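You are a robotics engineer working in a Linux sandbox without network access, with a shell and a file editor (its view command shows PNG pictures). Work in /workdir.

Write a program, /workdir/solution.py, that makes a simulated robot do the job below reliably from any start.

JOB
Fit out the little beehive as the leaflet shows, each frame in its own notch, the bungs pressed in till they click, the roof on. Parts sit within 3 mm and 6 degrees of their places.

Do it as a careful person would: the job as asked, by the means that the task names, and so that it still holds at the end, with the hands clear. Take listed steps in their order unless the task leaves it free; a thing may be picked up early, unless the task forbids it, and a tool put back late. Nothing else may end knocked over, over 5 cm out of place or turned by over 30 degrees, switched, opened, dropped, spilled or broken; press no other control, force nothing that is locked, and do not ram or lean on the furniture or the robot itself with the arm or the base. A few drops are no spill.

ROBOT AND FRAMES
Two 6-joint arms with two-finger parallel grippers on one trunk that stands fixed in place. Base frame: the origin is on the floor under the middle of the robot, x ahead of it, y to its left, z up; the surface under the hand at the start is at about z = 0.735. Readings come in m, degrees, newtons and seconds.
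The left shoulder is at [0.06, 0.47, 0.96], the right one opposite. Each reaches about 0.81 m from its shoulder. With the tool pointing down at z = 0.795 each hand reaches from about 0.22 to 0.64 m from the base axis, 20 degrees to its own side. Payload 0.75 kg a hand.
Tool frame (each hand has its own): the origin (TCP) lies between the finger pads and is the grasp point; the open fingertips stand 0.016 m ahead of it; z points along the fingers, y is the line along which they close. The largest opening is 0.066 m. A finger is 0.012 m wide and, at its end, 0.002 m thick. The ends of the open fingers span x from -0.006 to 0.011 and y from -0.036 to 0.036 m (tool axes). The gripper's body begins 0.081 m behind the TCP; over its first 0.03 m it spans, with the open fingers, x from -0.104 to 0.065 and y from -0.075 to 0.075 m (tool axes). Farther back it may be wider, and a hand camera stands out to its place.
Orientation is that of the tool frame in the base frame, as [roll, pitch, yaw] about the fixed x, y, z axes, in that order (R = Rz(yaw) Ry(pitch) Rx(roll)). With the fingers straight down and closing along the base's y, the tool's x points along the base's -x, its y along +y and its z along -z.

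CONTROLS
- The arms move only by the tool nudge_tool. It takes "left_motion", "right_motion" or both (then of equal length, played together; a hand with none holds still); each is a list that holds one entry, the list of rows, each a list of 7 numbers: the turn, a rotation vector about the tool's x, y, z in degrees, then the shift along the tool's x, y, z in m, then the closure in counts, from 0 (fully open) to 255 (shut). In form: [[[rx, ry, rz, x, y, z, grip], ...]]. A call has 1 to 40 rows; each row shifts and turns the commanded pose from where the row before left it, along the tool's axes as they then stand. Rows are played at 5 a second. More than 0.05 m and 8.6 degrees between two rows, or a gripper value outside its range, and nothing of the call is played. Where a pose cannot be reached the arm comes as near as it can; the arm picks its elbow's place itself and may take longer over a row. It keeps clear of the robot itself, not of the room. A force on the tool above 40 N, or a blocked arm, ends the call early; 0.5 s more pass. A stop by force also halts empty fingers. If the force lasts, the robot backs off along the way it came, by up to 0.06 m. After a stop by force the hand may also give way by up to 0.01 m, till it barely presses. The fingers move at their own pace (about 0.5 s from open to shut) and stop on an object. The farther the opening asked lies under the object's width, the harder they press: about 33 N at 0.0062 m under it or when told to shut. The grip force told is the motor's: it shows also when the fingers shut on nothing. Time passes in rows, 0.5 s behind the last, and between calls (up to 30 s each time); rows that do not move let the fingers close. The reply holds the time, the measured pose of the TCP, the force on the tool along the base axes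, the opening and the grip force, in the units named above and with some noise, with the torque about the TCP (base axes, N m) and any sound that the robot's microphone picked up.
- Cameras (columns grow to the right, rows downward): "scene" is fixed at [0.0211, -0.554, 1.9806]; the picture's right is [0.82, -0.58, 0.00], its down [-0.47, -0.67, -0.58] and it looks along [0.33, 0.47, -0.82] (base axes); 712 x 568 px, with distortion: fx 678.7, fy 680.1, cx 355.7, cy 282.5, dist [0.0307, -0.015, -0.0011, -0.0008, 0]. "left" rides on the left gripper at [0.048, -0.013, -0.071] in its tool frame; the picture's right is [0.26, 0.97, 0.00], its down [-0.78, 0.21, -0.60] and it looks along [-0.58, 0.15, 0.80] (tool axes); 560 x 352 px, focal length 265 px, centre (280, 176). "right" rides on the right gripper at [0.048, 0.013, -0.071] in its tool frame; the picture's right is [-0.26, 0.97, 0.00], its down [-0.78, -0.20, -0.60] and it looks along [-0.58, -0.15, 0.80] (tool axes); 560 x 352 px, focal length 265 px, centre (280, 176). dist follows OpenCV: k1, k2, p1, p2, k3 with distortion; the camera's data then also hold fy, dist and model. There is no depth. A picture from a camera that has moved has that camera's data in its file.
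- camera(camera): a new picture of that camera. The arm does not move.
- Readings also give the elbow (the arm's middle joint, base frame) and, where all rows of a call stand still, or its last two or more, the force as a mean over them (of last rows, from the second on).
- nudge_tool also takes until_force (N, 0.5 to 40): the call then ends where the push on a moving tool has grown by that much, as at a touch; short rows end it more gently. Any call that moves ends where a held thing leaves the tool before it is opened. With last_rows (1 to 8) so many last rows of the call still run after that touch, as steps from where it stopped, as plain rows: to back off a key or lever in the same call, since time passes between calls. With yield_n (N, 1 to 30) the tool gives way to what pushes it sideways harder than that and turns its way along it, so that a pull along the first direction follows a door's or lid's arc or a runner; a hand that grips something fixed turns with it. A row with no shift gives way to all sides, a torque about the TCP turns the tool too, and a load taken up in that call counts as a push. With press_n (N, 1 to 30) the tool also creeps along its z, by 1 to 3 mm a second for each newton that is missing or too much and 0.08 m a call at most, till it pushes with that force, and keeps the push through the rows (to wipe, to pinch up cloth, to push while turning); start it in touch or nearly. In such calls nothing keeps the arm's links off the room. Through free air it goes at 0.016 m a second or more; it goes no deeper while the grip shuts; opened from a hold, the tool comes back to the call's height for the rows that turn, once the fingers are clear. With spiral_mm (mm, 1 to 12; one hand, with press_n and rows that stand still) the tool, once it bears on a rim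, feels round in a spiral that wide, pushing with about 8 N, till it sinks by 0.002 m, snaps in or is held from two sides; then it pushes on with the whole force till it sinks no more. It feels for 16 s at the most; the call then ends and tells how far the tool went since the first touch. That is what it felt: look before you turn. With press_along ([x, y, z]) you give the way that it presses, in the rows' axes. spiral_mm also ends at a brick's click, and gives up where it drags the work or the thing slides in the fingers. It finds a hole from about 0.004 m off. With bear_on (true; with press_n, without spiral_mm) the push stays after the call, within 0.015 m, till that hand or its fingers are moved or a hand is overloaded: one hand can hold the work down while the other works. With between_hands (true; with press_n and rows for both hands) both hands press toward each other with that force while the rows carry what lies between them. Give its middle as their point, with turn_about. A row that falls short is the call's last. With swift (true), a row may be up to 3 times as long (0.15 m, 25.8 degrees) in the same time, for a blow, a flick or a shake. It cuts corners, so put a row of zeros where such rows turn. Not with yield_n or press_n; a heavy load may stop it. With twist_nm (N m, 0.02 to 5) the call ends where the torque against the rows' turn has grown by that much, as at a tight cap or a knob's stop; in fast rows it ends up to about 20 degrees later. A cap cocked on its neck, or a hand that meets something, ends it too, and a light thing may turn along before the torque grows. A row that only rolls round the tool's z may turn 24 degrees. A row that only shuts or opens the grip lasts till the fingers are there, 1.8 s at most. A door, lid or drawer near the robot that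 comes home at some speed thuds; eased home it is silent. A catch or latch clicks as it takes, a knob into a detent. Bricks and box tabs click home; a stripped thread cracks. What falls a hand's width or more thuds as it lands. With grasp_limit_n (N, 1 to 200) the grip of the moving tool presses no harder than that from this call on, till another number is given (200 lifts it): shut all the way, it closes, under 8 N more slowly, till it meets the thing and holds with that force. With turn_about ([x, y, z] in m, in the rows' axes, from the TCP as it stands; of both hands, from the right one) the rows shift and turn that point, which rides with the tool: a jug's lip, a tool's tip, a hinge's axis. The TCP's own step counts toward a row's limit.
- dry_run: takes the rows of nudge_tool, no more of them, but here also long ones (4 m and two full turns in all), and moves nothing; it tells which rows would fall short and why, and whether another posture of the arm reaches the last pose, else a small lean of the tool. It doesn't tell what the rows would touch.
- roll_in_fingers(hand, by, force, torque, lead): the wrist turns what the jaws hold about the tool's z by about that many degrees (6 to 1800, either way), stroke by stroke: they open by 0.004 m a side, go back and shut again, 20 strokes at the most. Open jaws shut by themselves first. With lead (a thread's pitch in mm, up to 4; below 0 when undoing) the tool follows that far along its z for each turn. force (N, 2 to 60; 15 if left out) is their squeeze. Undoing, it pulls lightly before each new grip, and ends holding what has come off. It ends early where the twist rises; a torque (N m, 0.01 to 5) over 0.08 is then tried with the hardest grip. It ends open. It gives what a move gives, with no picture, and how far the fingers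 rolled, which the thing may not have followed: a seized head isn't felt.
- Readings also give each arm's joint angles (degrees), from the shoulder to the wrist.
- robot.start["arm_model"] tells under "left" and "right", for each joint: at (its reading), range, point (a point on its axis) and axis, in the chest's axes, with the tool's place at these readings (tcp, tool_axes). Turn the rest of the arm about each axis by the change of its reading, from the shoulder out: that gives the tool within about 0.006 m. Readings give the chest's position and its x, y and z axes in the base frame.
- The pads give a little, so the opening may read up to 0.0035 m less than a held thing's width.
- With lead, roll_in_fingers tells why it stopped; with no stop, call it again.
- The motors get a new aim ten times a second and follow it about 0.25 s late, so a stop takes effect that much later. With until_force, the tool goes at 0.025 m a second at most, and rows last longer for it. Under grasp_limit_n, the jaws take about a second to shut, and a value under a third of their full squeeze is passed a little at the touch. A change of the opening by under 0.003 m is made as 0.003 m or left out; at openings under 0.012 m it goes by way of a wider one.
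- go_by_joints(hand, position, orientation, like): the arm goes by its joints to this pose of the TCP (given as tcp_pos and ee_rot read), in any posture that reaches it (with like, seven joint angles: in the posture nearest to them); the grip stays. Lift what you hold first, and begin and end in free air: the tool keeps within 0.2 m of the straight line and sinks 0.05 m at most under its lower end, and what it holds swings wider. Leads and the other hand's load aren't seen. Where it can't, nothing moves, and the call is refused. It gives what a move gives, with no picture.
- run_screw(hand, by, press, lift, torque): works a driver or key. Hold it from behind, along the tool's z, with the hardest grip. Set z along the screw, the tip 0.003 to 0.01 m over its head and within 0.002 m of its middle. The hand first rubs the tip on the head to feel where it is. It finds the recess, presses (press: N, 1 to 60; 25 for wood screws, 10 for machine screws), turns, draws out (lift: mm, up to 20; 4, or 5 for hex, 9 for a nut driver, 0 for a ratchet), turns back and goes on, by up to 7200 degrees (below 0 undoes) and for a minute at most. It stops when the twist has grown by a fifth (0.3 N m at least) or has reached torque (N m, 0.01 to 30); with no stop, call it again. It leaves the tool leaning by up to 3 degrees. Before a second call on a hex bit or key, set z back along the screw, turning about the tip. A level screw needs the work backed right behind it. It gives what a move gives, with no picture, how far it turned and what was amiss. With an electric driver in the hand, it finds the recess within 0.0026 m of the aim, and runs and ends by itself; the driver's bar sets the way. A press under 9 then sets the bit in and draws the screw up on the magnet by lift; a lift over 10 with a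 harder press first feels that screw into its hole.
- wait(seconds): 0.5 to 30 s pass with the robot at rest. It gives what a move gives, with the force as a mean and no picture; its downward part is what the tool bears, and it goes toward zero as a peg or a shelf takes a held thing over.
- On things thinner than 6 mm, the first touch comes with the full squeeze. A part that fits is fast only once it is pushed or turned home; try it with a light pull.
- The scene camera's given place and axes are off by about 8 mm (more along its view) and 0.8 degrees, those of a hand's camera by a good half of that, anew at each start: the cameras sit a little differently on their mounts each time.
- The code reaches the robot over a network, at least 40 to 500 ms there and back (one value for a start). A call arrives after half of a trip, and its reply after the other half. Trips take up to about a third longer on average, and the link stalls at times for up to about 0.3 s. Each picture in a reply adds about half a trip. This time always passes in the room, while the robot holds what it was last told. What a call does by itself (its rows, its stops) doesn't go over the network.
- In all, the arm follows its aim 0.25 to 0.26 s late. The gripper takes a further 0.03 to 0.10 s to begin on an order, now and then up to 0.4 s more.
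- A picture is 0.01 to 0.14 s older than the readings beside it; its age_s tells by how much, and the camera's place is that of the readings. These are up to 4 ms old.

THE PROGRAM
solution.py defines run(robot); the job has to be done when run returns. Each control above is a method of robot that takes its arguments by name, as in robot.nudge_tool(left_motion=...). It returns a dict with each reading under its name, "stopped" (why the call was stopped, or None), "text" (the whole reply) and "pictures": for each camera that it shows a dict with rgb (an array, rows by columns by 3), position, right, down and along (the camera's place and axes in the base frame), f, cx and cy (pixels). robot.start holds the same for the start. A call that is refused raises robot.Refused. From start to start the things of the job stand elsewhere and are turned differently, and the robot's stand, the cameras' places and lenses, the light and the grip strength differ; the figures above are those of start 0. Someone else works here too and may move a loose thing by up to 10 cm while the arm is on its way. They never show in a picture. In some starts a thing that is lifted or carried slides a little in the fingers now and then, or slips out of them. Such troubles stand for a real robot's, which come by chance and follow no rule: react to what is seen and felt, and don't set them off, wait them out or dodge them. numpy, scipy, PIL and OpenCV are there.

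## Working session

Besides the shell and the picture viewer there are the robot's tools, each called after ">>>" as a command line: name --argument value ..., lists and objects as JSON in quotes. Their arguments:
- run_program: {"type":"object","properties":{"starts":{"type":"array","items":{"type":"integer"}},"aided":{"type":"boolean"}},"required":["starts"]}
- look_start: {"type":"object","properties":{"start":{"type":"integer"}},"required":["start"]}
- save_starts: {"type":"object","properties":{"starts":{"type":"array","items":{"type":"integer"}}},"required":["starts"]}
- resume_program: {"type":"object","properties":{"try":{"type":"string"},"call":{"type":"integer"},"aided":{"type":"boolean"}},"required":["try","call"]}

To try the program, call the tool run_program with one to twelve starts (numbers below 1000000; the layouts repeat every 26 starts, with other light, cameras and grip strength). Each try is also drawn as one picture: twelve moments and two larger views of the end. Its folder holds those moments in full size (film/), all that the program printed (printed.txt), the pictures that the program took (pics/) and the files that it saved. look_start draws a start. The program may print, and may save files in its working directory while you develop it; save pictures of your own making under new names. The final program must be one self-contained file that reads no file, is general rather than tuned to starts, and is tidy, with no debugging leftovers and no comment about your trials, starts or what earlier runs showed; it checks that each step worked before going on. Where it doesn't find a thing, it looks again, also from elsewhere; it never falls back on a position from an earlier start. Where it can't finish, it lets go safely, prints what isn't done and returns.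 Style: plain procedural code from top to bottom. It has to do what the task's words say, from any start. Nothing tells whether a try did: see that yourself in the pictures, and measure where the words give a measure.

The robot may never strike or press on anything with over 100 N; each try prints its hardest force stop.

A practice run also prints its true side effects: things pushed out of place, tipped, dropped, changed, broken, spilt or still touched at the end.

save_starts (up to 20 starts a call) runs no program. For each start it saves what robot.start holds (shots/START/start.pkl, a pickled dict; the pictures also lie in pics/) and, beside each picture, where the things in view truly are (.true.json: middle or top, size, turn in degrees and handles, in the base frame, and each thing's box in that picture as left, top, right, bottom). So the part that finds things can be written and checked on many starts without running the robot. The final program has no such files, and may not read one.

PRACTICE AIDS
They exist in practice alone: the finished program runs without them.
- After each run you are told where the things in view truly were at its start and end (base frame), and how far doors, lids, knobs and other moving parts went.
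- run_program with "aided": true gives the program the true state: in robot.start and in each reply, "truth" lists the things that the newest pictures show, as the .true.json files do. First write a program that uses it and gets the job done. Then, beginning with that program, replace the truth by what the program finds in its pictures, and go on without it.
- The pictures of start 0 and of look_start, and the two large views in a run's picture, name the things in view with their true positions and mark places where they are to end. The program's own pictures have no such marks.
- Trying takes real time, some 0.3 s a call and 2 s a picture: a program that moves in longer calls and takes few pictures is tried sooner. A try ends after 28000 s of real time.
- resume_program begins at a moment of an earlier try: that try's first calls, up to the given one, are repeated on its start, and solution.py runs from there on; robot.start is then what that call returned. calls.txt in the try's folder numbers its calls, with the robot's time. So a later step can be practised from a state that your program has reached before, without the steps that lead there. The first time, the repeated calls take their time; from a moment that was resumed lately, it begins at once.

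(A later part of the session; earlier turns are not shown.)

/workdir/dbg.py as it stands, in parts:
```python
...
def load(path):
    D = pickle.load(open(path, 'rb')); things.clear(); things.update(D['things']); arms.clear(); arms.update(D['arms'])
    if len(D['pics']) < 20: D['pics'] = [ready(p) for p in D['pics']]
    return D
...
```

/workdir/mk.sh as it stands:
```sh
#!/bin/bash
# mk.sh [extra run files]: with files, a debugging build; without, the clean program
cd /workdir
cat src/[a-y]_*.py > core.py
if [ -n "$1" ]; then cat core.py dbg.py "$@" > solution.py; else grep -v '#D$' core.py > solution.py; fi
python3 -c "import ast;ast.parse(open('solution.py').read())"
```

>>> run_program --starts '[184,185,186,187,188,189,198,199,200,201,202,203]' --aided false

```text
start 184: the program ran to its end; ended at 1605 s after 875 calls; force stops 0; side effects: none; picture: runs/057_start184/film.png
truly, at the start (base frame, m): mating hive box middle [0.51, -0.003, 0.802], turned -91.0 degrees; honey frame middle [0.62, 0.339, 0.785], turned -91.0 degrees; foundation frame middle [0.618, 0.183, 0.785], turned -91.0 degrees; brood frame middle [0.621, 0.391, 0.785], turned -91.0 degrees; foundation frame middle [0.619, 0.235, 0.785], turned -91.0 degrees; honey frame middle [0.62, 0.287, 0.785], turned -91.0 degrees; queen excluder middle [0.437, -0.187, 0.787], turned -91.0 degrees; frame feeder middle [0.436, -0.252, 0.786], turned -91.0 degrees; landing board middle [0.335, -0.392, 0.751], turned -173.0 degrees; entrance block middle [0.47, -0.387, 0.766], turned -91.0 degrees; crown board middle [0.397, 0.309, 0.759], turned -50.0 degrees; hive roof middle [0.604, -0.301, 0.773], turned -91.0 degrees; feed hole bung middle [0.32, -0.117, 0.746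], turned 165.0 degrees; feed hole bung middle [0.44, -0.322, 0.755], turned -113.0 degrees; hive parts board middle [0.529, -0.003, 0.745], turned -91.0 degrees
truly, at the end (base frame, m): mating hive box middle [0.509, -0.003, 0.802], turned -91.0 degrees; landing board middle [0.433, -0.002, 0.766], turned -90.0 degrees; entrance block middle [0.466, -0.002, 0.788], turned 89.0 degrees; hive roof middle [0.538, -0.003, 0.884], turned -90.0 degrees
The hive is fitted out.

start 185: the program ran to its end; ended at 1813 s after 967 calls; force stops 0; side effects: none; picture: runs/057_start185/film.png
truly, at the start (base frame, m): mating hive box middle [0.526, -0.035, 0.802], turned -90.0 degrees; honey frame middle [0.633, 0.308, 0.785], turned -90.0 degrees; foundation frame middle [0.633, 0.152, 0.785], turned -90.0 degrees; brood frame middle [0.633, 0.36, 0.785], turned -90.0 degrees; foundation frame middle [0.633, 0.204, 0.785], turned -90.0 degrees; honey frame middle [0.633, 0.256, 0.785], turned -90.0 degrees; queen excluder middle [0.455, -0.22, 0.787], turned -90.0 degrees; frame feeder middle [0.455, -0.285, 0.786], turned -90.0 degrees; landing board middle [0.42, -0.472, 0.754], turned 134.0 degrees; entrance block middle [0.49, -0.42, 0.766], turned -90.0 degrees; crown board middle [0.467, 0.26, 0.759], turned -90.0 degrees; hive roof middle [0.703, -0.379, 0.773], turned -6.0 degrees; feed hole bung middle [0.496, -0.362, 0.755], turned -2.0 degrees; feed hole bung middle [0.296, -0.459, 0.746], turned -33.0 degrees
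truly, at the end (base frame, m): mating hive box middle [0.526, -0.034, 0.802], turned -90.0 degrees; landing board middle [0.45, -0.034, 0.766], turned -89.0 degrees; entrance block middle [0.483, -0.034, 0.788], turned 90.0 degrees; hive roof middle [0.554, -0.036, 0.884], turned 90.0 degrees
Trying again: the right arm was stopped on its way.
The roof slipped out of the fingers.
The hive is fitted out.

start 186: the program ran to its end; ended at 1620 s after 914 calls; force stops 0; side effects: none; picture: runs/057_start186/film.png
truly, at the start (base frame, m): mating hive box middle [0.526, 0.015, 0.802], turned -90.0 degrees; honey frame middle [0.633, 0.358, 0.785], turned -90.0 degrees; foundation frame middle [0.633, 0.202, 0.785], turned -90.0 degrees; brood frame middle [0.633, 0.41, 0.785], turned -90.0 degrees; foundation frame middle [0.633, 0.254, 0.785], turned -90.0 degrees; honey frame middle [0.633, 0.306, 0.785], turned -90.0 degrees; queen excluder middle [0.455, -0.17, 0.787], turned -90.0 degrees; frame feeder middle [0.455, -0.235, 0.786], turned -90.0 degrees; landing board middle [0.254, -0.394, 0.745], turned 72.0 degrees; entrance block middle [0.493, -0.389, 0.766], turned 33.0 degrees; crown board middle [0.459, 0.414, 0.756], turned -101.0 degrees; hive roof middle [0.623, -0.282, 0.773], turned -90.0 degrees; feed hole bung middle [0.483, -0.335, 0.755], turned -135.0 degrees; feed hole bung middle [0.425, -0.3, 0.755], turned -90.0 degrees
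truly, at the end (base frame, m): mating hive box middle [0.526, 0.015, 0.802], turned -90.0 degrees; landing board middle [0.45, 0.016, 0.766], turned -89.0 degrees; entrance block middle [0.483, 0.015, 0.788], turned 90.0 degrees; hive roof middle [0.557, 0.015, 0.884], turned -90.0 degrees
The hive is fitted out.

start 187: the program ran to its end; ended at 1706 s after 946 calls; force stops 0; side effects: none; picture: runs/057_start187/film.png
truly, at the start (base frame, m): mating hive box middle [0.526, 0.015, 0.802], turned -90.0 degrees; honey frame middle [0.633, 0.358, 0.785], turned -90.0 degrees; foundation frame middle [0.633, 0.202, 0.785], turned -90.0 degrees; brood frame middle [0.633, 0.41, 0.785], turned -90.0 degrees; foundation frame middle [0.633, 0.254, 0.785], turned -90.0 degrees; honey frame middle [0.633, 0.306, 0.785], turned -90.0 degrees; queen excluder middle [0.455, -0.17, 0.787], turned -90.0 degrees; frame feeder middle [0.459, -0.245, 0.786], turned 85.0 degrees; landing board middle [0.311, -0.374, 0.745], turned 106.0 degrees; entrance block middle [0.47, -0.43, 0.763], turned 121.0 degrees; crown board middle [0.435, 0.357, 0.759], turned 97.0 degrees; hive roof middle [0.617, -0.35, 0.773], turned 90.0 degrees; feed hole bung middle [0.485, -0.3, 0.755], turned -90.0 degrees; feed hole bung middle [0.423, -0.333, 0.755], turned -172.0 degrees; hive parts board middle [0.545, 0.015, 0.745], turned -90.0 degrees
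truly, at the end (base frame, m): mating hive box middle [0.526, 0.015, 0.802], turned -90.0 degrees; landing board middle [0.45, 0.015, 0.766], turned -90.0 degrees; entrance block middle [0.483, 0.016, 0.788], turned -90.0 degrees; hive roof middle [0.555, 0.016, 0.884], turned 91.0 degrees
The hive is fitted out.

start 188: the program ran to its end; ended at 1957 s after 1035 calls; force stops 0; side effects: none; picture: runs/057_start188/film.png
truly, at the start (base frame, m): mating hive box middle [0.526, 0.015, 0.802], turned -90.0 degrees; honey frame middle [0.633, 0.358, 0.785], turned -90.0 degrees; foundation frame middle [0.633, 0.202, 0.785], turned -90.0 degrees; brood frame middle [0.633, 0.41, 0.785], turned -90.0 degrees; foundation frame middle [0.633, 0.254, 0.785], turned -90.0 degrees; honey frame middle [0.633, 0.306, 0.785], turned -90.0 degrees; queen excluder middle [0.455, -0.17, 0.787], turned -90.0 degrees; frame feeder middle [0.316, -0.418, 0.777], turned -28.0 degrees; landing board middle [0.457, -0.417, 0.754], turned -85.0 degrees; entrance block middle [0.35, -0.158, 0.745], turned 159.0 degrees; crown board middle [0.415, 0.335, 0.756], turned -26.0 degrees; hive roof middle [0.666, -0.373, 0.772], turned -88.0 degrees; feed hole bung middle [0.461, -0.209, 0.755], turned -62.0 degrees; feed hole bung middle [0.452, -0.306, 0.755], turned 127.0 degrees
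truly, at the end (base frame, m): mating hive box middle [0.526, 0.016, 0.802], turned -90.0 degrees; landing board middle [0.45, 0.015, 0.766], turned -89.0 degrees; entrance block middle [0.482, 0.016, 0.788], turned -90.0 degrees; hive roof middle [0.556, 0.016, 0.884], turned -90.0 degrees
Trying again: the entrance block is no longer there.
Trying again: the left arm was stopped while lifting.
The frame 2 slipped out of the fingers.
The hive is fitted out.

start 189: the program ran to its end; ended at 1867 s after 955 calls; force stops 0; side effects: none; picture: runs/057_start189/film.png
truly, at the start (base frame, m): mating hive box middle [0.526, -0.035, 0.802], turned -90.0 degrees; honey frame middle [0.633, 0.308, 0.785], turned -90.0 degrees; foundation frame middle [0.633, 0.152, 0.785], turned -90.0 degrees; brood frame middle [0.633, 0.36, 0.785], turned -90.0 degrees; foundation frame middle [0.633, 0.204, 0.785], turned -90.0 degrees; honey frame middle [0.633, 0.256, 0.785], turned -90.0 degrees; queen excluder middle [0.455, -0.22, 0.787], turned -90.0 degrees; frame feeder middle [0.455, -0.285, 0.786], turned -90.0 degrees; landing board middle [0.43, -0.49, 0.752], turned 99.0 degrees; entrance block middle [0.294, -0.192, 0.757], turned -15.0 degrees; crown board middle [0.425, 0.26, 0.756], turned -172.0 degrees; hive roof middle [0.708, -0.374, 0.773], turned -170.0 degrees; feed hole bung middle [0.485, -0.35, 0.755], turned -90.0 degrees; feed hole bung middle [0.425, -0.35, 0.755], turned -90.0 degrees; hive parts board middle [0.545, -0.035, 0.745], turned -90.0 degrees
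truly, at the end (base frame, m): mating hive box middle [0.526, -0.035, 0.802], turned -90.0 degrees; landing board middle [0.45, -0.035, 0.766], turned -89.0 degrees; entrance block middle [0.483, -0.034, 0.788], turned 90.0 degrees; hive roof middle [0.556, -0.035, 0.884], turned -90.0 degrees
The hive is fitted out.

start 198: the program ran to its end; ended at 1683 s after 871 calls; force stops 0; side effects: none; picture: runs/057_start198/film.png
truly, at the start (base frame, m): mating hive box middle [0.526, 0.015, 0.802], turned -90.0 degrees; honey frame middle [0.633, 0.358, 0.785], turned -90.0 degrees; foundation frame middle [0.633, 0.202, 0.785], turned -90.0 degrees; brood frame middle [0.633, 0.41, 0.785], turned -90.0 degrees; foundation frame middle [0.633, 0.254, 0.785], turned -90.0 degrees; honey frame middle [0.633, 0.306, 0.785], turned -90.0 degrees; queen excluder middle [0.455, -0.17, 0.787], turned -90.0 degrees; frame feeder middle [0.455, -0.235, 0.786], turned -90.0 degrees; landing board middle [0.42, -0.36, 0.754], turned -90.0 degrees; entrance block middle [0.49, -0.37, 0.766], turned -90.0 degrees; crown board middle [0.419, 0.294, 0.757], turned -38.0 degrees; hive roof middle [0.623, -0.282, 0.773], turned -90.0 degrees; feed hole bung middle [0.485, -0.3, 0.755], turned -90.0 degrees; feed hole bung middle [0.36, -0.407, 0.746], turned 166.0 degrees; hive parts board middle [0.545, 0.015, 0.745], turned -90.0 degrees
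truly, at the end (base frame, m): mating hive box middle [0.527, 0.016, 0.802], turned -90.0 degrees; landing board middle [0.451, 0.016, 0.766], turned -89.0 degrees; entrance block middle [0.484, 0.016, 0.788], turned 90.0 degrees; hive roof middle [0.555, 0.016, 0.884], turned -89.0 degrees
The hive is fitted out.

start 199: the program ran to its end; ended at 1884 s after 925 calls; force stops 0; side effects: none; picture: runs/057_start199/film.png
truly, at the start (base frame, m): mating hive box middle [0.526, 0.015, 0.802], turned -90.0 degrees; honey frame middle [0.633, 0.358, 0.785], turned -90.0 degrees; foundation frame middle [0.633, 0.202, 0.785], turned -90.0 degrees; brood frame middle [0.633, 0.41, 0.785], turned -90.0 degrees; foundation frame middle [0.633, 0.254, 0.785], turned -90.0 degrees; honey frame middle [0.633, 0.306, 0.785], turned -90.0 degrees; queen excluder middle [0.455, -0.17, 0.787], turned -90.0 degrees; frame feeder middle [0.455, -0.235, 0.786], turned -90.0 degrees; landing board middle [0.42, -0.36, 0.754], turned -90.0 degrees; entrance block middle [0.483, -0.395, 0.766], turned 171.0 degrees; crown board middle [0.416, 0.31, 0.756], turned -1.0 degrees; hive roof middle [0.623, -0.282, 0.773], turned -90.0 degrees; feed hole bung middle [0.36, -0.104, 0.749], turned -105.0 degrees; feed hole bung middle [0.3, -0.394, 0.746], turned 129.0 degrees; hive parts board middle [0.545, 0.015, 0.745], turned -90.0 degrees
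truly, at the end (base frame, m): mating hive box middle [0.527, 0.015, 0.802], turned -90.0 degrees; landing board middle [0.451, 0.015, 0.766], turned -89.0 degrees; entrance block middle [0.484, 0.016, 0.788], turned -90.0 degrees; hive roof middle [0.556, 0.015, 0.884], turned -89.0 degrees
Trying again: the right arm was stopped on its way.
The queen excluder slipped out of the fingers.
Trying again: the roof is no longer there.
The hive is fitted out.

start 200: the program ran to its end; ended at 1622 s after 944 calls; force stops 0; side effects: none; picture: runs/057_start200/film.png
truly, at the start (base frame, m): mating hive box middle [0.526, 0.015, 0.802], turned -90.0 degrees; honey frame middle [0.633, 0.358, 0.785], turned -90.0 degrees; foundation frame middle [0.633, 0.202, 0.785], turned -90.0 degrees; brood frame middle [0.633, 0.41, 0.785], turned -90.0 degrees; foundation frame middle [0.633, 0.254, 0.785], turned -90.0 degrees; honey frame middle [0.633, 0.306, 0.785], turned -90.0 degrees; queen excluder middle [0.455, -0.17, 0.787], turned -90.0 degrees; frame feeder middle [0.407, -0.236, 0.786], turned -73.0 degrees; landing board middle [0.391, -0.389, 0.754], turned 137.0 degrees; entrance block middle [0.485, -0.354, 0.766], turned -168.0 degrees; crown board middle [0.425, 0.34, 0.759], turned -60.0 degrees; hive roof middle [0.675, -0.358, 0.773], turned 178.0 degrees; feed hole bung middle [0.485, -0.3, 0.755], turned -90.0 degrees; feed hole bung middle [0.425, -0.3, 0.755], turned -90.0 degrees; hive parts board middle [0.545, 0.015, 0.745], turned -90.0 degrees
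truly, at the end (base frame, m): mating hive box middle [0.527, 0.014, 0.802], turned -90.0 degrees; landing board middle [0.451, 0.015, 0.766], turned -90.0 degrees; entrance block middle [0.483, 0.014, 0.788], turned 90.0 degrees; hive roof middle [0.557, 0.015, 0.884], turned -90.0 degrees
Trying again: the fingers did not close on the first bung.
The hive is fitted out.

start 201: the program ran to its end; ended at 1732 s after 903 calls; force stops 0; side effects: none; picture: runs/057_start201/film.png
truly, at the start (base frame, m): mating hive box middle [0.526, 0.015, 0.802], turned -90.0 degrees; honey frame middle [0.633, 0.358, 0.785], turned -90.0 degrees; foundation frame middle [0.633, 0.202, 0.785], turned -90.0 degrees; brood frame middle [0.633, 0.41, 0.785], turned -90.0 degrees; foundation frame middle [0.633, 0.254, 0.785], turned -90.0 degrees; honey frame middle [0.633, 0.306, 0.785], turned -90.0 degrees; queen excluder middle [0.455, -0.17, 0.787], turned -90.0 degrees; frame feeder middle [0.455, -0.235, 0.786], turned -90.0 degrees; landing board middle [0.421, -0.33, 0.754], turned 165.0 degrees; entrance block middle [0.292, -0.131, 0.757], turned -61.0 degrees; crown board middle [0.418, 0.289, 0.759], turned 43.0 degrees; hive roof middle [0.646, -0.366, 0.773], turned -77.0 degrees; feed hole bung middle [0.496, -0.315, 0.755], turned -179.0 degrees; feed hole bung middle [0.333, -0.376, 0.746], turned 136.0 degrees
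truly, at the end (base frame, m): mating hive box middle [0.525, 0.016, 0.802], turned -91.0 degrees; landing board middle [0.449, 0.016, 0.766], turned -90.0 degrees; entrance block middle [0.482, 0.017, 0.788], turned 89.0 degrees; hive roof middle [0.554, 0.017, 0.884], turned 90.0 degrees
The hive is fitted out.

start 202: the program ran to its end; ended at 1935 s after 1047 calls; force stops 0; side effects: none; picture: runs/057_start202/film.png
truly, at the start (base frame, m): mating hive box middle [0.526, -0.035, 0.802], turned -90.0 degrees; honey frame middle [0.633, 0.308, 0.785], turned -90.0 degrees; foundation frame middle [0.633, 0.152, 0.785], turned -90.0 degrees; brood frame middle [0.633, 0.36, 0.785], turned -90.0 degrees; foundation frame middle [0.633, 0.204, 0.785], turned -90.0 degrees; honey frame middle [0.633, 0.256, 0.785], turned -90.0 degrees; queen excluder middle [0.455, -0.22, 0.787], turned -90.0 degrees; frame feeder middle [0.455, -0.285, 0.786], turned -90.0 degrees; landing board middle [0.407, -0.362, 0.754], turned -12.0 degrees; entrance block middle [0.478, -0.482, 0.763], turned 76.0 degrees; crown board middle [0.463, 0.346, 0.757], turned 95.0 degrees; hive roof middle [0.623, -0.332, 0.773], turned -90.0 degrees; feed hole bung middle [0.297, -0.147, 0.746], turned -99.0 degrees; feed hole bung middle [0.321, -0.434, 0.746], turned 21.0 degrees; hive parts board middle [0.545, -0.035, 0.745], turned -90.0 degrees
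truly, at the end (base frame, m): mating hive box middle [0.525, -0.035, 0.802], turned -90.0 degrees; landing board middle [0.449, -0.034, 0.766], turned -90.0 degrees; entrance block middle [0.481, -0.034, 0.788], turned -90.0 degrees; hive roof middle [0.554, -0.033, 0.884], turned -89.0 degrees
The hive is fitted out.

start 203: the program ran to its end; ended at 1926 s after 962 calls; force stops 0; side effects: none; picture: runs/057_start203/film.png
truly, at the start (base frame, m): mating hive box middle [0.526, 0.065, 0.802], turned -90.0 degrees; honey frame middle [0.633, 0.408, 0.785], turned -90.0 degrees; foundation frame middle [0.633, 0.252, 0.785], turned -90.0 degrees; brood frame middle [0.633, 0.46, 0.785], turned -90.0 degrees; foundation frame middle [0.633, 0.304, 0.785], turned -90.0 degrees; honey frame middle [0.633, 0.356, 0.785], turned -90.0 degrees; queen excluder middle [0.455, -0.12, 0.787], turned -90.0 degrees; frame feeder middle [0.455, -0.185, 0.786], turned -90.0 degrees; landing board middle [0.376, -0.382, 0.752], turned -1.0 degrees; entrance block middle [0.461, -0.369, 0.766], turned -28.0 degrees; crown board middle [0.402, 0.386, 0.756], turned 145.0 degrees; hive roof middle [0.623, -0.232, 0.773], turned -90.0 degrees; feed hole bung middle [0.485, -0.25, 0.755], turned -90.0 degrees; feed hole bung middle [0.413, -0.294, 0.755], turned 58.0 degrees; hive parts board middle [0.545, 0.065, 0.745], turned -90.0 degrees
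truly, at the end (base frame, m): mating hive box middle [0.525, 0.067, 0.802], turned -90.0 degrees; landing board middle [0.449, 0.066, 0.766], turned -91.0 degrees; entrance block middle [0.482, 0.066, 0.788], turned 90.0 degrees; hive roof middle [0.555, 0.067, 0.884], turned -90.0 degrees
The hive is fitted out.
```

```bash
cd /workdir; python ev.py 057 | grep -v "HIVE MOVED\|STOP" | cut -c1-200; echo; for d in runs/056* runs/057*; do echo -n "$(grep -c 'snap' $d/notes.txt) "; done; echo; awk '/STOP/{p=1} p' runs/057_start185/notes.txt | grep -v "base score" | cut -c1-200
```

```text
== runs/057_start184 [874 1596s] CH
  attempts entranc:1 landing:0 frame5:0 frame4:0 frame3:0 frame2:0 frame1:0 queenex:1 feeder:0 crownbo:0 firstbu:0 secondb:0 roof:0 | presses 8
  own  entranc 0.9/0 landing 1.1/1 frame5 0.7/1 frame4 1.3/1 frame3 0.9/1 frame2 1.2/1 frame1 1.8/0 queenex 1.0/1 feeder 0.9/0 crownbo 1.2/0 roof 1.4/1
== runs/057_start185 [965 1802s] CH
  attempts entranc:0 landing:0 frame5:0 frame5:0 frame4:0 frame4:0 frame3:0 frame2:0 frame1:0 queenex:0 feeder:0 crownbo:0 crownbo:0 firstbu:0 secondb:0 roof:0 | presses 9
   [914 1685s] TROUBLE the right arm was stopped on its way
  own  entranc 0.7/1 landing 0.6/1 frame5 0.4/0 frame4 1.3/1 frame3 1.0/0 frame2 1.0/1 frame1 1.4/0 queenex 1.0/0 feeder 1.1/1 crownbo 1.4/0 roof 1.3/0
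== runs/057_start186 [913 1612s] CH
  attempts entranc:0 landing:0 frame5:0 frame4:0 frame3:1 frame2:0 frame1:0 queenex:0 feeder:0 crownbo:0 firstbu:0 firstbu:1 secondb:0 roof:0 | presses 9
  own  entranc 0.8/1 landing 0.7/1 frame5 1.1/0 frame4 1.1/1 frame3 1.1/1 frame2 1.0/1 frame1 0.7/0 queenex 0.6/0 feeder 0.6/0 crownbo 0.6/0 roof 2.4/0
== runs/057_start187 [945 1698s] CH
  attempts entranc:0 landing:0 frame5:0 frame4:1 frame3:0 frame2:0 frame1:0 queenex:0 feeder:0 crownbo:0 firstbu:0 firstbu:0 secondb:0 roof:1 | presses 10
  own  entranc 1.0/1 landing 0.9/1 frame5 1.0/1 frame4 0.3/1 frame3 1.0/0 frame2 1.4/1 frame1 2.9/4 queenex 0.6/0 feeder 1.9/1 crownbo 1.4/0 roof 1.3/1
== runs/057_start188 [1034 1948s] C
  attempts entranc:0 landing:0 frame5:0 frame4:1 frame3:0 frame2:0 frame1:0 frame1:0 queenex:0 feeder:0 crownbo:0 firstbu:0 firstbu:0 secondb:0 roof:0 roof:0 | presses 10
   [63 284s] TROUBLE the entrance block is no longer there
   [359 820s] TROUBLE the left arm was stopped while lifting
  own  entranc 0.9/0 landing 1.0/0 frame5 0.9/1 frame4 0.6/1 frame3 1.0/1 frame2 0.8/1 frame1 1.8/0 queenex 0.6/0 feeder 1.0/1 crownbo 1.2/0 roof 1.7/0
== runs/057_start189 [954 1858s] CH
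  attempts entranc:0 landing:0 frame5:0 frame5:0 frame4:0 frame4:0 frame3:0 frame2:0 frame1:0 queenex:0 feeder:0 crownbo:0 crownbo:0 firstbu:0 secondb:0 roof:0 | presses 9
   [59 220s] spot second bung 9  NOT FOUND
  own  entranc 0.4/0 landing 0.5/1 frame5 0.5/0 frame4 0.6/1 frame3 1.6/0 frame2 0.4/0 frame1 0.7/0 queenex 0.8/1 feeder 0.6/1 crownbo 1.0/0 roof 1.7/1
== runs/057_start198 [870 1675s] CH
  attempts entranc:0 landing:0 frame5:0 frame4:0 frame3:0 frame2:0 frame1:0 queenex:0 feeder:0 crownbo:0 firstbu:0 firstbu:0 secondb:0 roof:0 | presses 8
  own  entranc 0.6/0 landing 1.4/1 frame5 0.7/1 frame4 1.7/0 frame3 0.5/0 frame2 1.0/0 frame1 0.6/1 queenex 0.7/1 feeder 1.1/0 crownbo 0.6/0 roof 1.6/1
== runs/057_start199 [923 1872s] CH
  attempts entranc:0 landing:0 frame5:0 frame4:0 frame3:0 frame2:0 frame1:0 queenex:0 feeder:0 crownbo:0 firstbu:0 firstbu:0 secondb:0 roof:0 | presses 10
   [469 1031s] TROUBLE the right arm was stopped on its way
   [872 1755s] TROUBLE the roof is no longer there
  own  entranc 0.9/1 landing 0.8/1 frame5 0.6/0 frame4 1.0/1 frame3 0.5/1 frame2 0.6/1 frame1 1.2/1 queenex 0.4/1 feeder 0.5/1 crownbo 1.1/0 roof 1.0/1
== runs/057_start200 [943 1613s] CH
  attempts entranc:1 landing:1 frame5:0 frame4:0 frame3:1 frame2:1 frame1:0 queenex:0 feeder:0 crownbo:0 firstbu:0 firstbu:0 secondb:0 roof:0 | presses 9
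   [695 1187s] TROUBLE the fingers did not close on the first bung
   [707 1218s] spot first bung 2  NOT FOUND
  own  entranc 0.6/0 landing 1.2/1 frame5 1.1/1 frame4 1.0/1 frame3 1.7/1 frame2 1.2/1 frame1 1.2/0 queenex 0.7/1 feeder 0.9/0 crownbo 0.9/0 roof 1.5/0
== runs/057_start201 [901 1721s] CH
  attempts entranc:0 landing:1 frame5:0 frame4:0 frame3:0 frame2:0 frame1:0 queenex:0 feeder:0 crownbo:0 firstbu:0 secondb:0 secondb:0 roof:0 | presses 9
  own  entranc 1.6/1 landing 0.9/1 frame5 0.4/1 frame4 1.5/0 frame3 1.5/1 frame2 0.9/1 frame1 1.4/1 queenex 1.7/0 feeder 1.0/0 crownbo 1.3/0 roof 2.2/1
== runs/057_start202 [1046 1926s] C
  attempts entranc:0 landing:0 frame5:0 frame5:0 frame4:0 frame4:0 frame3:2 frame2:0 frame1:0 frame1:0 queenex:0 feeder:0 crownbo:0 crownbo:0 firstbu:0 secondb:0 roof:0 | presses 10
  own  entranc 0.4/1 landing 0.8/1 frame5 0.6/1 frame4 0.9/1 frame3 1.0/1 frame2 1.4/1 frame1 2.4/3 queenex 0.7/0 feeder 1.4/0 crownbo 1.3/0 roof 1.8/1
== runs/057_start203 [960 1914s] CH
  attempts entranc:0 entranc:0 landing:0 landing:0 frame5:0 frame4:0 frame3:0 frame2:0 frame1:0 queenex:0 feeder:0 crownbo:0 firstbu:0 firstbu:0 secondb:0 roof:0 | presses 10
  own  entranc 1.1/1 landing 0.8/1 frame5 0.7/0 frame4 0.4/1 frame3 1.3/1 frame2 0.4/0 frame1 1.5/1 queenex 0.8/1 feeder 1.0/1 crownbo 0.9/0 roof 1.8/0

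2 2 1 2 2 2 2 2 2 2 2 1 2 1 2 2 2 2 2 2 2 2 2 2 
[914 1685s] STOP stopped in row 8 (right hand): the held thing left the tool; the commanded pose is now the measured one []
[914 1685s] TROUBLE the right arm was stopped on its way
[919 1697s] spot roof 2  score 0.76 n 808 strain 0.1 at [ 698.2 -391.   743.6    0.     0.4   84.4]
[919 1697s] PLAN roof right 5.668 (1, 0) [ 686.3 -389.5  794.8  179.1  -59.9   -4.8] True
[921 1706s] before roof score 0.63 n 337 strain 1.2 at [ 698.7 -390.8  743.6    0.    -0.1   84.6] [ 0.3 -0.5 -1.  -0.  -0.5  0.2] opening 0.038
   lower 0.2 0.9 -12.4 r0.3 o0 f2 | 1.1 -0.0 -6.5 r0.3 o0 f3 | 0.9 0.7 -3.3 r0.7 o0 f3 | 0.2 0.2 -1.7 r1.3 o1 f4 | -0.2 1.1 -0.3 r1.8 o1 f2 (5)
[927 1713s] closed 0.0156 0.016
[929 1715s] held roof 1 score 0.56 n 272 [-0.9 -0.   0.5 -0.1 -1.7  0.4] width 15.6 
[932 1742s] watch 120 [ 314.8  -31.8  995.  -130.8   31.3 -103.5]
[936 1758s] held roof 1 score 0.78 n 520 [ 0.7  0.8 -0.1 -0.5  0.3 -1.3] width 15.6 
   lower -1.3 1.6 -17.4 r0.5 o0 f2 | -1.6 2.1 -11.6 r1.0 o0 f-1 | -0.8 1.1 -10.3 r0.8 o2 f-0 | 0.1 -0.3 -8.6 r0.6 o2 f1 | -0.2 -0.6 -7.1 r0.4 o3 f2 | 0.7 -0.3 -2.5 r0.7 o0 f-0 | 0.7 -0.1 -0.1 r0.9 o0 
[945 1765s] held roof 1 score 0.85 n 444 [-0.  -0.   0.1  0.1  0.1 -0.4] width 15.6 
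[945 1765s] gate 0.033 end 0.025 heights 23.7 27.1 [ 0.5 -0.3 25.4  0.6 -0.3  0.2]
   lower 0.4 -0.6 -23.6 r0.7 o0 f-1 | 0.7 -1.1 -21.0 r0.6 o1 f-0 | 0.3 0.1 -6.2 r0.7 o3 f-0 | -1.4 -0.0 -4.4 r0.4 o3 f0 | -0.6 0.3 -1.3 r0.4 o2 f0 | -0.2 0.6 -1.1 r0.4 o4 f2 | -0.6 0.4 -0.8 r0.3 o5 f2
[958 1774s] held roof 1 score 0.77 n 478 [-0.7 -0.1 -0.1 -0.1  0.2  0.4] width 15.6 
[958 1774s] gate 0.009 end 0.0018 heights 0.9 2.1 [-0.2  0.7  1.5 -0.1 -0.3 -0. ]
[958 1774s] centre [-0.2   0.71 -0.  ]
[958 1774s] seated roof drop 0.0018 attempt 0
[965 1802s] hive 2 score 0.61 n 172 [ 0.1  0.4  0.1  0.  -0.   0.1]
[965 1802s] confirm roof score 0.59 n 541 strain 0.3 at [571.4 -35.4 854.2  -0.2  -0.  179.5]
[965 1802s] MISS roof [-0.35 -1.2   0.44] 0.2001
[965 1802s] MISS roof [-0.35 -1.2   0.44] 0.2001
[965 1802s] CHECKPOINT
```

```bash
cd /workdir && cat > t101.py <<'E'
import pickle,glob,sys
for d in sorted(glob.glob('runs/056*')+glob.glob('runs/057*')):
    L=pickle.load(open(d+'/log.pkl','rb'))['log']
    import numpy as np
    print(d,[(l['call'],l['r'].get('heard')) for l in L if l['r'].get('heard')],'maxF %.0f'%max(np.linalg.norm(l['r'][h+'_wrist_force']) for l in L for h in('left','right')))
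E
python t101.py; for s in 056_start162 056_start171 057_start185; do echo $s; grep "\] press\|MISS.*bung" runs/$s/notes.txt | uniq | cut -c1-100; done
```

```text
runs/056_start160 [(810, 'snap'), (911, 'snap')] maxF 30
runs/056_start161 [(789, 'snap'), (890, 'snap')] maxF 30
runs/056_start162 [(755, 'snap'), (857, 'snap')] maxF 31
runs/056_start163 [(793, 'snap'), (881, 'snap')] maxF 30
runs/056_start164 [(712, 'snap'), (814, 'snap')] maxF 31
runs/056_start165 [(716, 'snap'), (812, 'snap')] maxF 31
runs/056_start166 [(697, 'snap'), (832, 'snap')] maxF 30
runs/056_start167 [(754, 'snap'), (882, 'snap')] maxF 32
runs/056_start168 [(723, 'snap'), (823, 'snap')] maxF 32
runs/056_start169 [(796, 'snap'), (890, 'snap')] maxF 32
runs/056_start170 [(772, 'snap'), (877, 'snap')] maxF 33
runs/056_start171 [(722, 'snap'), (853, 'snap')] maxF 32
runs/057_start184 [(705, 'snap'), (797, 'snap')] maxF 38
runs/057_start185 [(782, 'snap'), (872, 'snap')] maxF 31
runs/057_start186 [(742, 'snap'), (838, 'snap')] maxF 33
runs/057_start187 [(735, 'snap'), (834, 'snap')] maxF 34
runs/057_start188 [(823, 'snap'), (928, 'snap')] maxF 28
runs/057_start189 [(774, 'snap'), (877, 'snap')] maxF 33
runs/057_start198 [(689, 'snap'), (796, 'snap')] maxF 31
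runs/057_start199 [(736, 'snap'), (839, 'snap')] maxF 31
runs/057_start200 [(780, 'snap'), (869, 'snap')] maxF 31
runs/057_start201 [(699, 'snap'), (830, 'snap')] maxF 33
runs/057_start202 [(869, 'snap'), (968, 'snap')] maxF 34
runs/057_start203 [(784, 'snap'), (887, 'snap')] maxF 35
056_start162
[722 1415s] MISS first bung [0.04 0.55 4.78] 0.2404
[733 1443s] press 13 [ 8.9 -7.8 13.1] None height 4.9
[746 1457s] press 24 [ 3.   2.6 24.2] None height 4.9
[756 1468s] press 27 [ 4.6 -3.  10.1] None height 1.7
[768 1481s] press 21 [13.3 -7.8 22.4] None height 0.6
[782 1496s] press 21 [ 7.8 -5.9 21.3] None height 1.5
[816 1570s] MISS second bung [-0.52  2.11  2.87] 0.6878
[826 1595s] press 13 [12.1 11.4 15. ] None height 5.3
[840 1610s] press 24 [-0.2  5.5 26.1] None height 3.6
[857 1628s] press 27 [13.8  9.6 25.7] snap height 0.4
[870 1642s] press 21 [ 7.9  7.2 21.4] None height -0.4
[884 1658s] press 21 [ 9.7  9.6 22.9] None height -0.3
056_start171
[687 1357s] MISS first bung [-0.68  0.54  5.28] 0.8823
[700 1387s] press 13 [ 2.9  4.1 13.8] None height 3.7
[715 1402s] press 24 [ 6.3 -1.3 31. ] None height 5.3
[723 1412s] press 27 [5.2 4.  7.5] None height 2.1
[737 1427s] press 21 [16.4 11.7 21.7] None height 1.1
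[751 1442s] press 21 [ 6.5  5.9 24. ] None height 1.3
[813 1575s] MISS second bung [0.63 2.24 4.07] 1.935
[826 1602s] press 13 [10.6 -7.2 19.4] None height 4.2
[840 1616s] press 24 [-8.9  1.4 26.1] None height 5.1
[853 1630s] press 27 [-0.8  6.  12. ] snap height 1.6
[865 1642s] press 21 [ 6.1 -8.  24.3] None height 0.5
[880 1658s] press 21 [ 4.5 -3.6 23.9] None height -0.3
057_start185
[743 1425s] MISS first bung [0.74 0.27 4.3 ] 0.1916
[756 1455s] press 13 [ 11.6 -12.4  13.4] None height 3.8
[770 1468s] press 24 [-3.9  1.  25.6] None height 2.9
[782 1480s] press 27 [ 12.8 -11.6  16. ] snap height 1.1
[794 1492s] press 21 [ 10.6 -12.8  21.2] None height -0.3
[807 1504s] press 21 [11.6 -9.2 23.5] None height 0.5
[845 1578s] MISS second bung [ 0.66 -1.28  2.65] 0.7703
[857 1601s] press 13 [ 0.  -4.6 15.5] None height 4.2
[871 1615s] press 24 [-2.3  8.1 29.9] None height 4.8
[886 1629s] press 21 [14.  11.8 24.6] None height 1.4
[899 1641s] press 21 [ 9.7 10.6 22. ] None height 0.2
```

```bash
cd /workdir && ./mk.sh && cp solution.py v/solution_058.py && rm -rf v/src_bak14 && cp -r src v/src_bak14 && grep -n "note(\|TRACE\|checkpoint\|open(\|#D\|pickle\|truth" solution.py; python -m pyflakes solution.py 2>&1 | head; grep -n "#" solution.py; wc -l solution.py; awk 'length>132' solution.py | wc -l
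```

```text
python3.13: No module named pyflakes
20:# ---------------------------------------------------------------- poses
89:# ---------------------------------------------------------------- shapes of the kit
212:    # An edge is gone where a solid of the same stuff continues one of its faces, or where it is buried.
245:# ---------------------------------------------------------------- fitting shapes to pictures
325:    # An edge that shows close behind a nearer one would be mistaken for it.
420:# ---------------------------------------------------------------- the arms
589:# ---------------------------------------------------------------- keeping clear of the room
723:# ---------------------------------------------------------------- looking, and calibrating on the hive
883:# ---------------------------------------------------------------- finding the parts
885:# Hue, how far it may be off, least and most saturation. Pale colours take on any hue under a camera's cast.
891:# The ways in which a part can lie, each with the turn about the upright after which it looks the same.
1229:# ---------------------------------------------------------------- choosing grasps and ways
1234:# For each kind: the axis that the fingers close along, the width there, and the points for the pads' middle.
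1449:# ---------------------------------------------------------------- taking and putting
1767:# ---------------------------------------------------------------- the job
1924 solution.py
0
```

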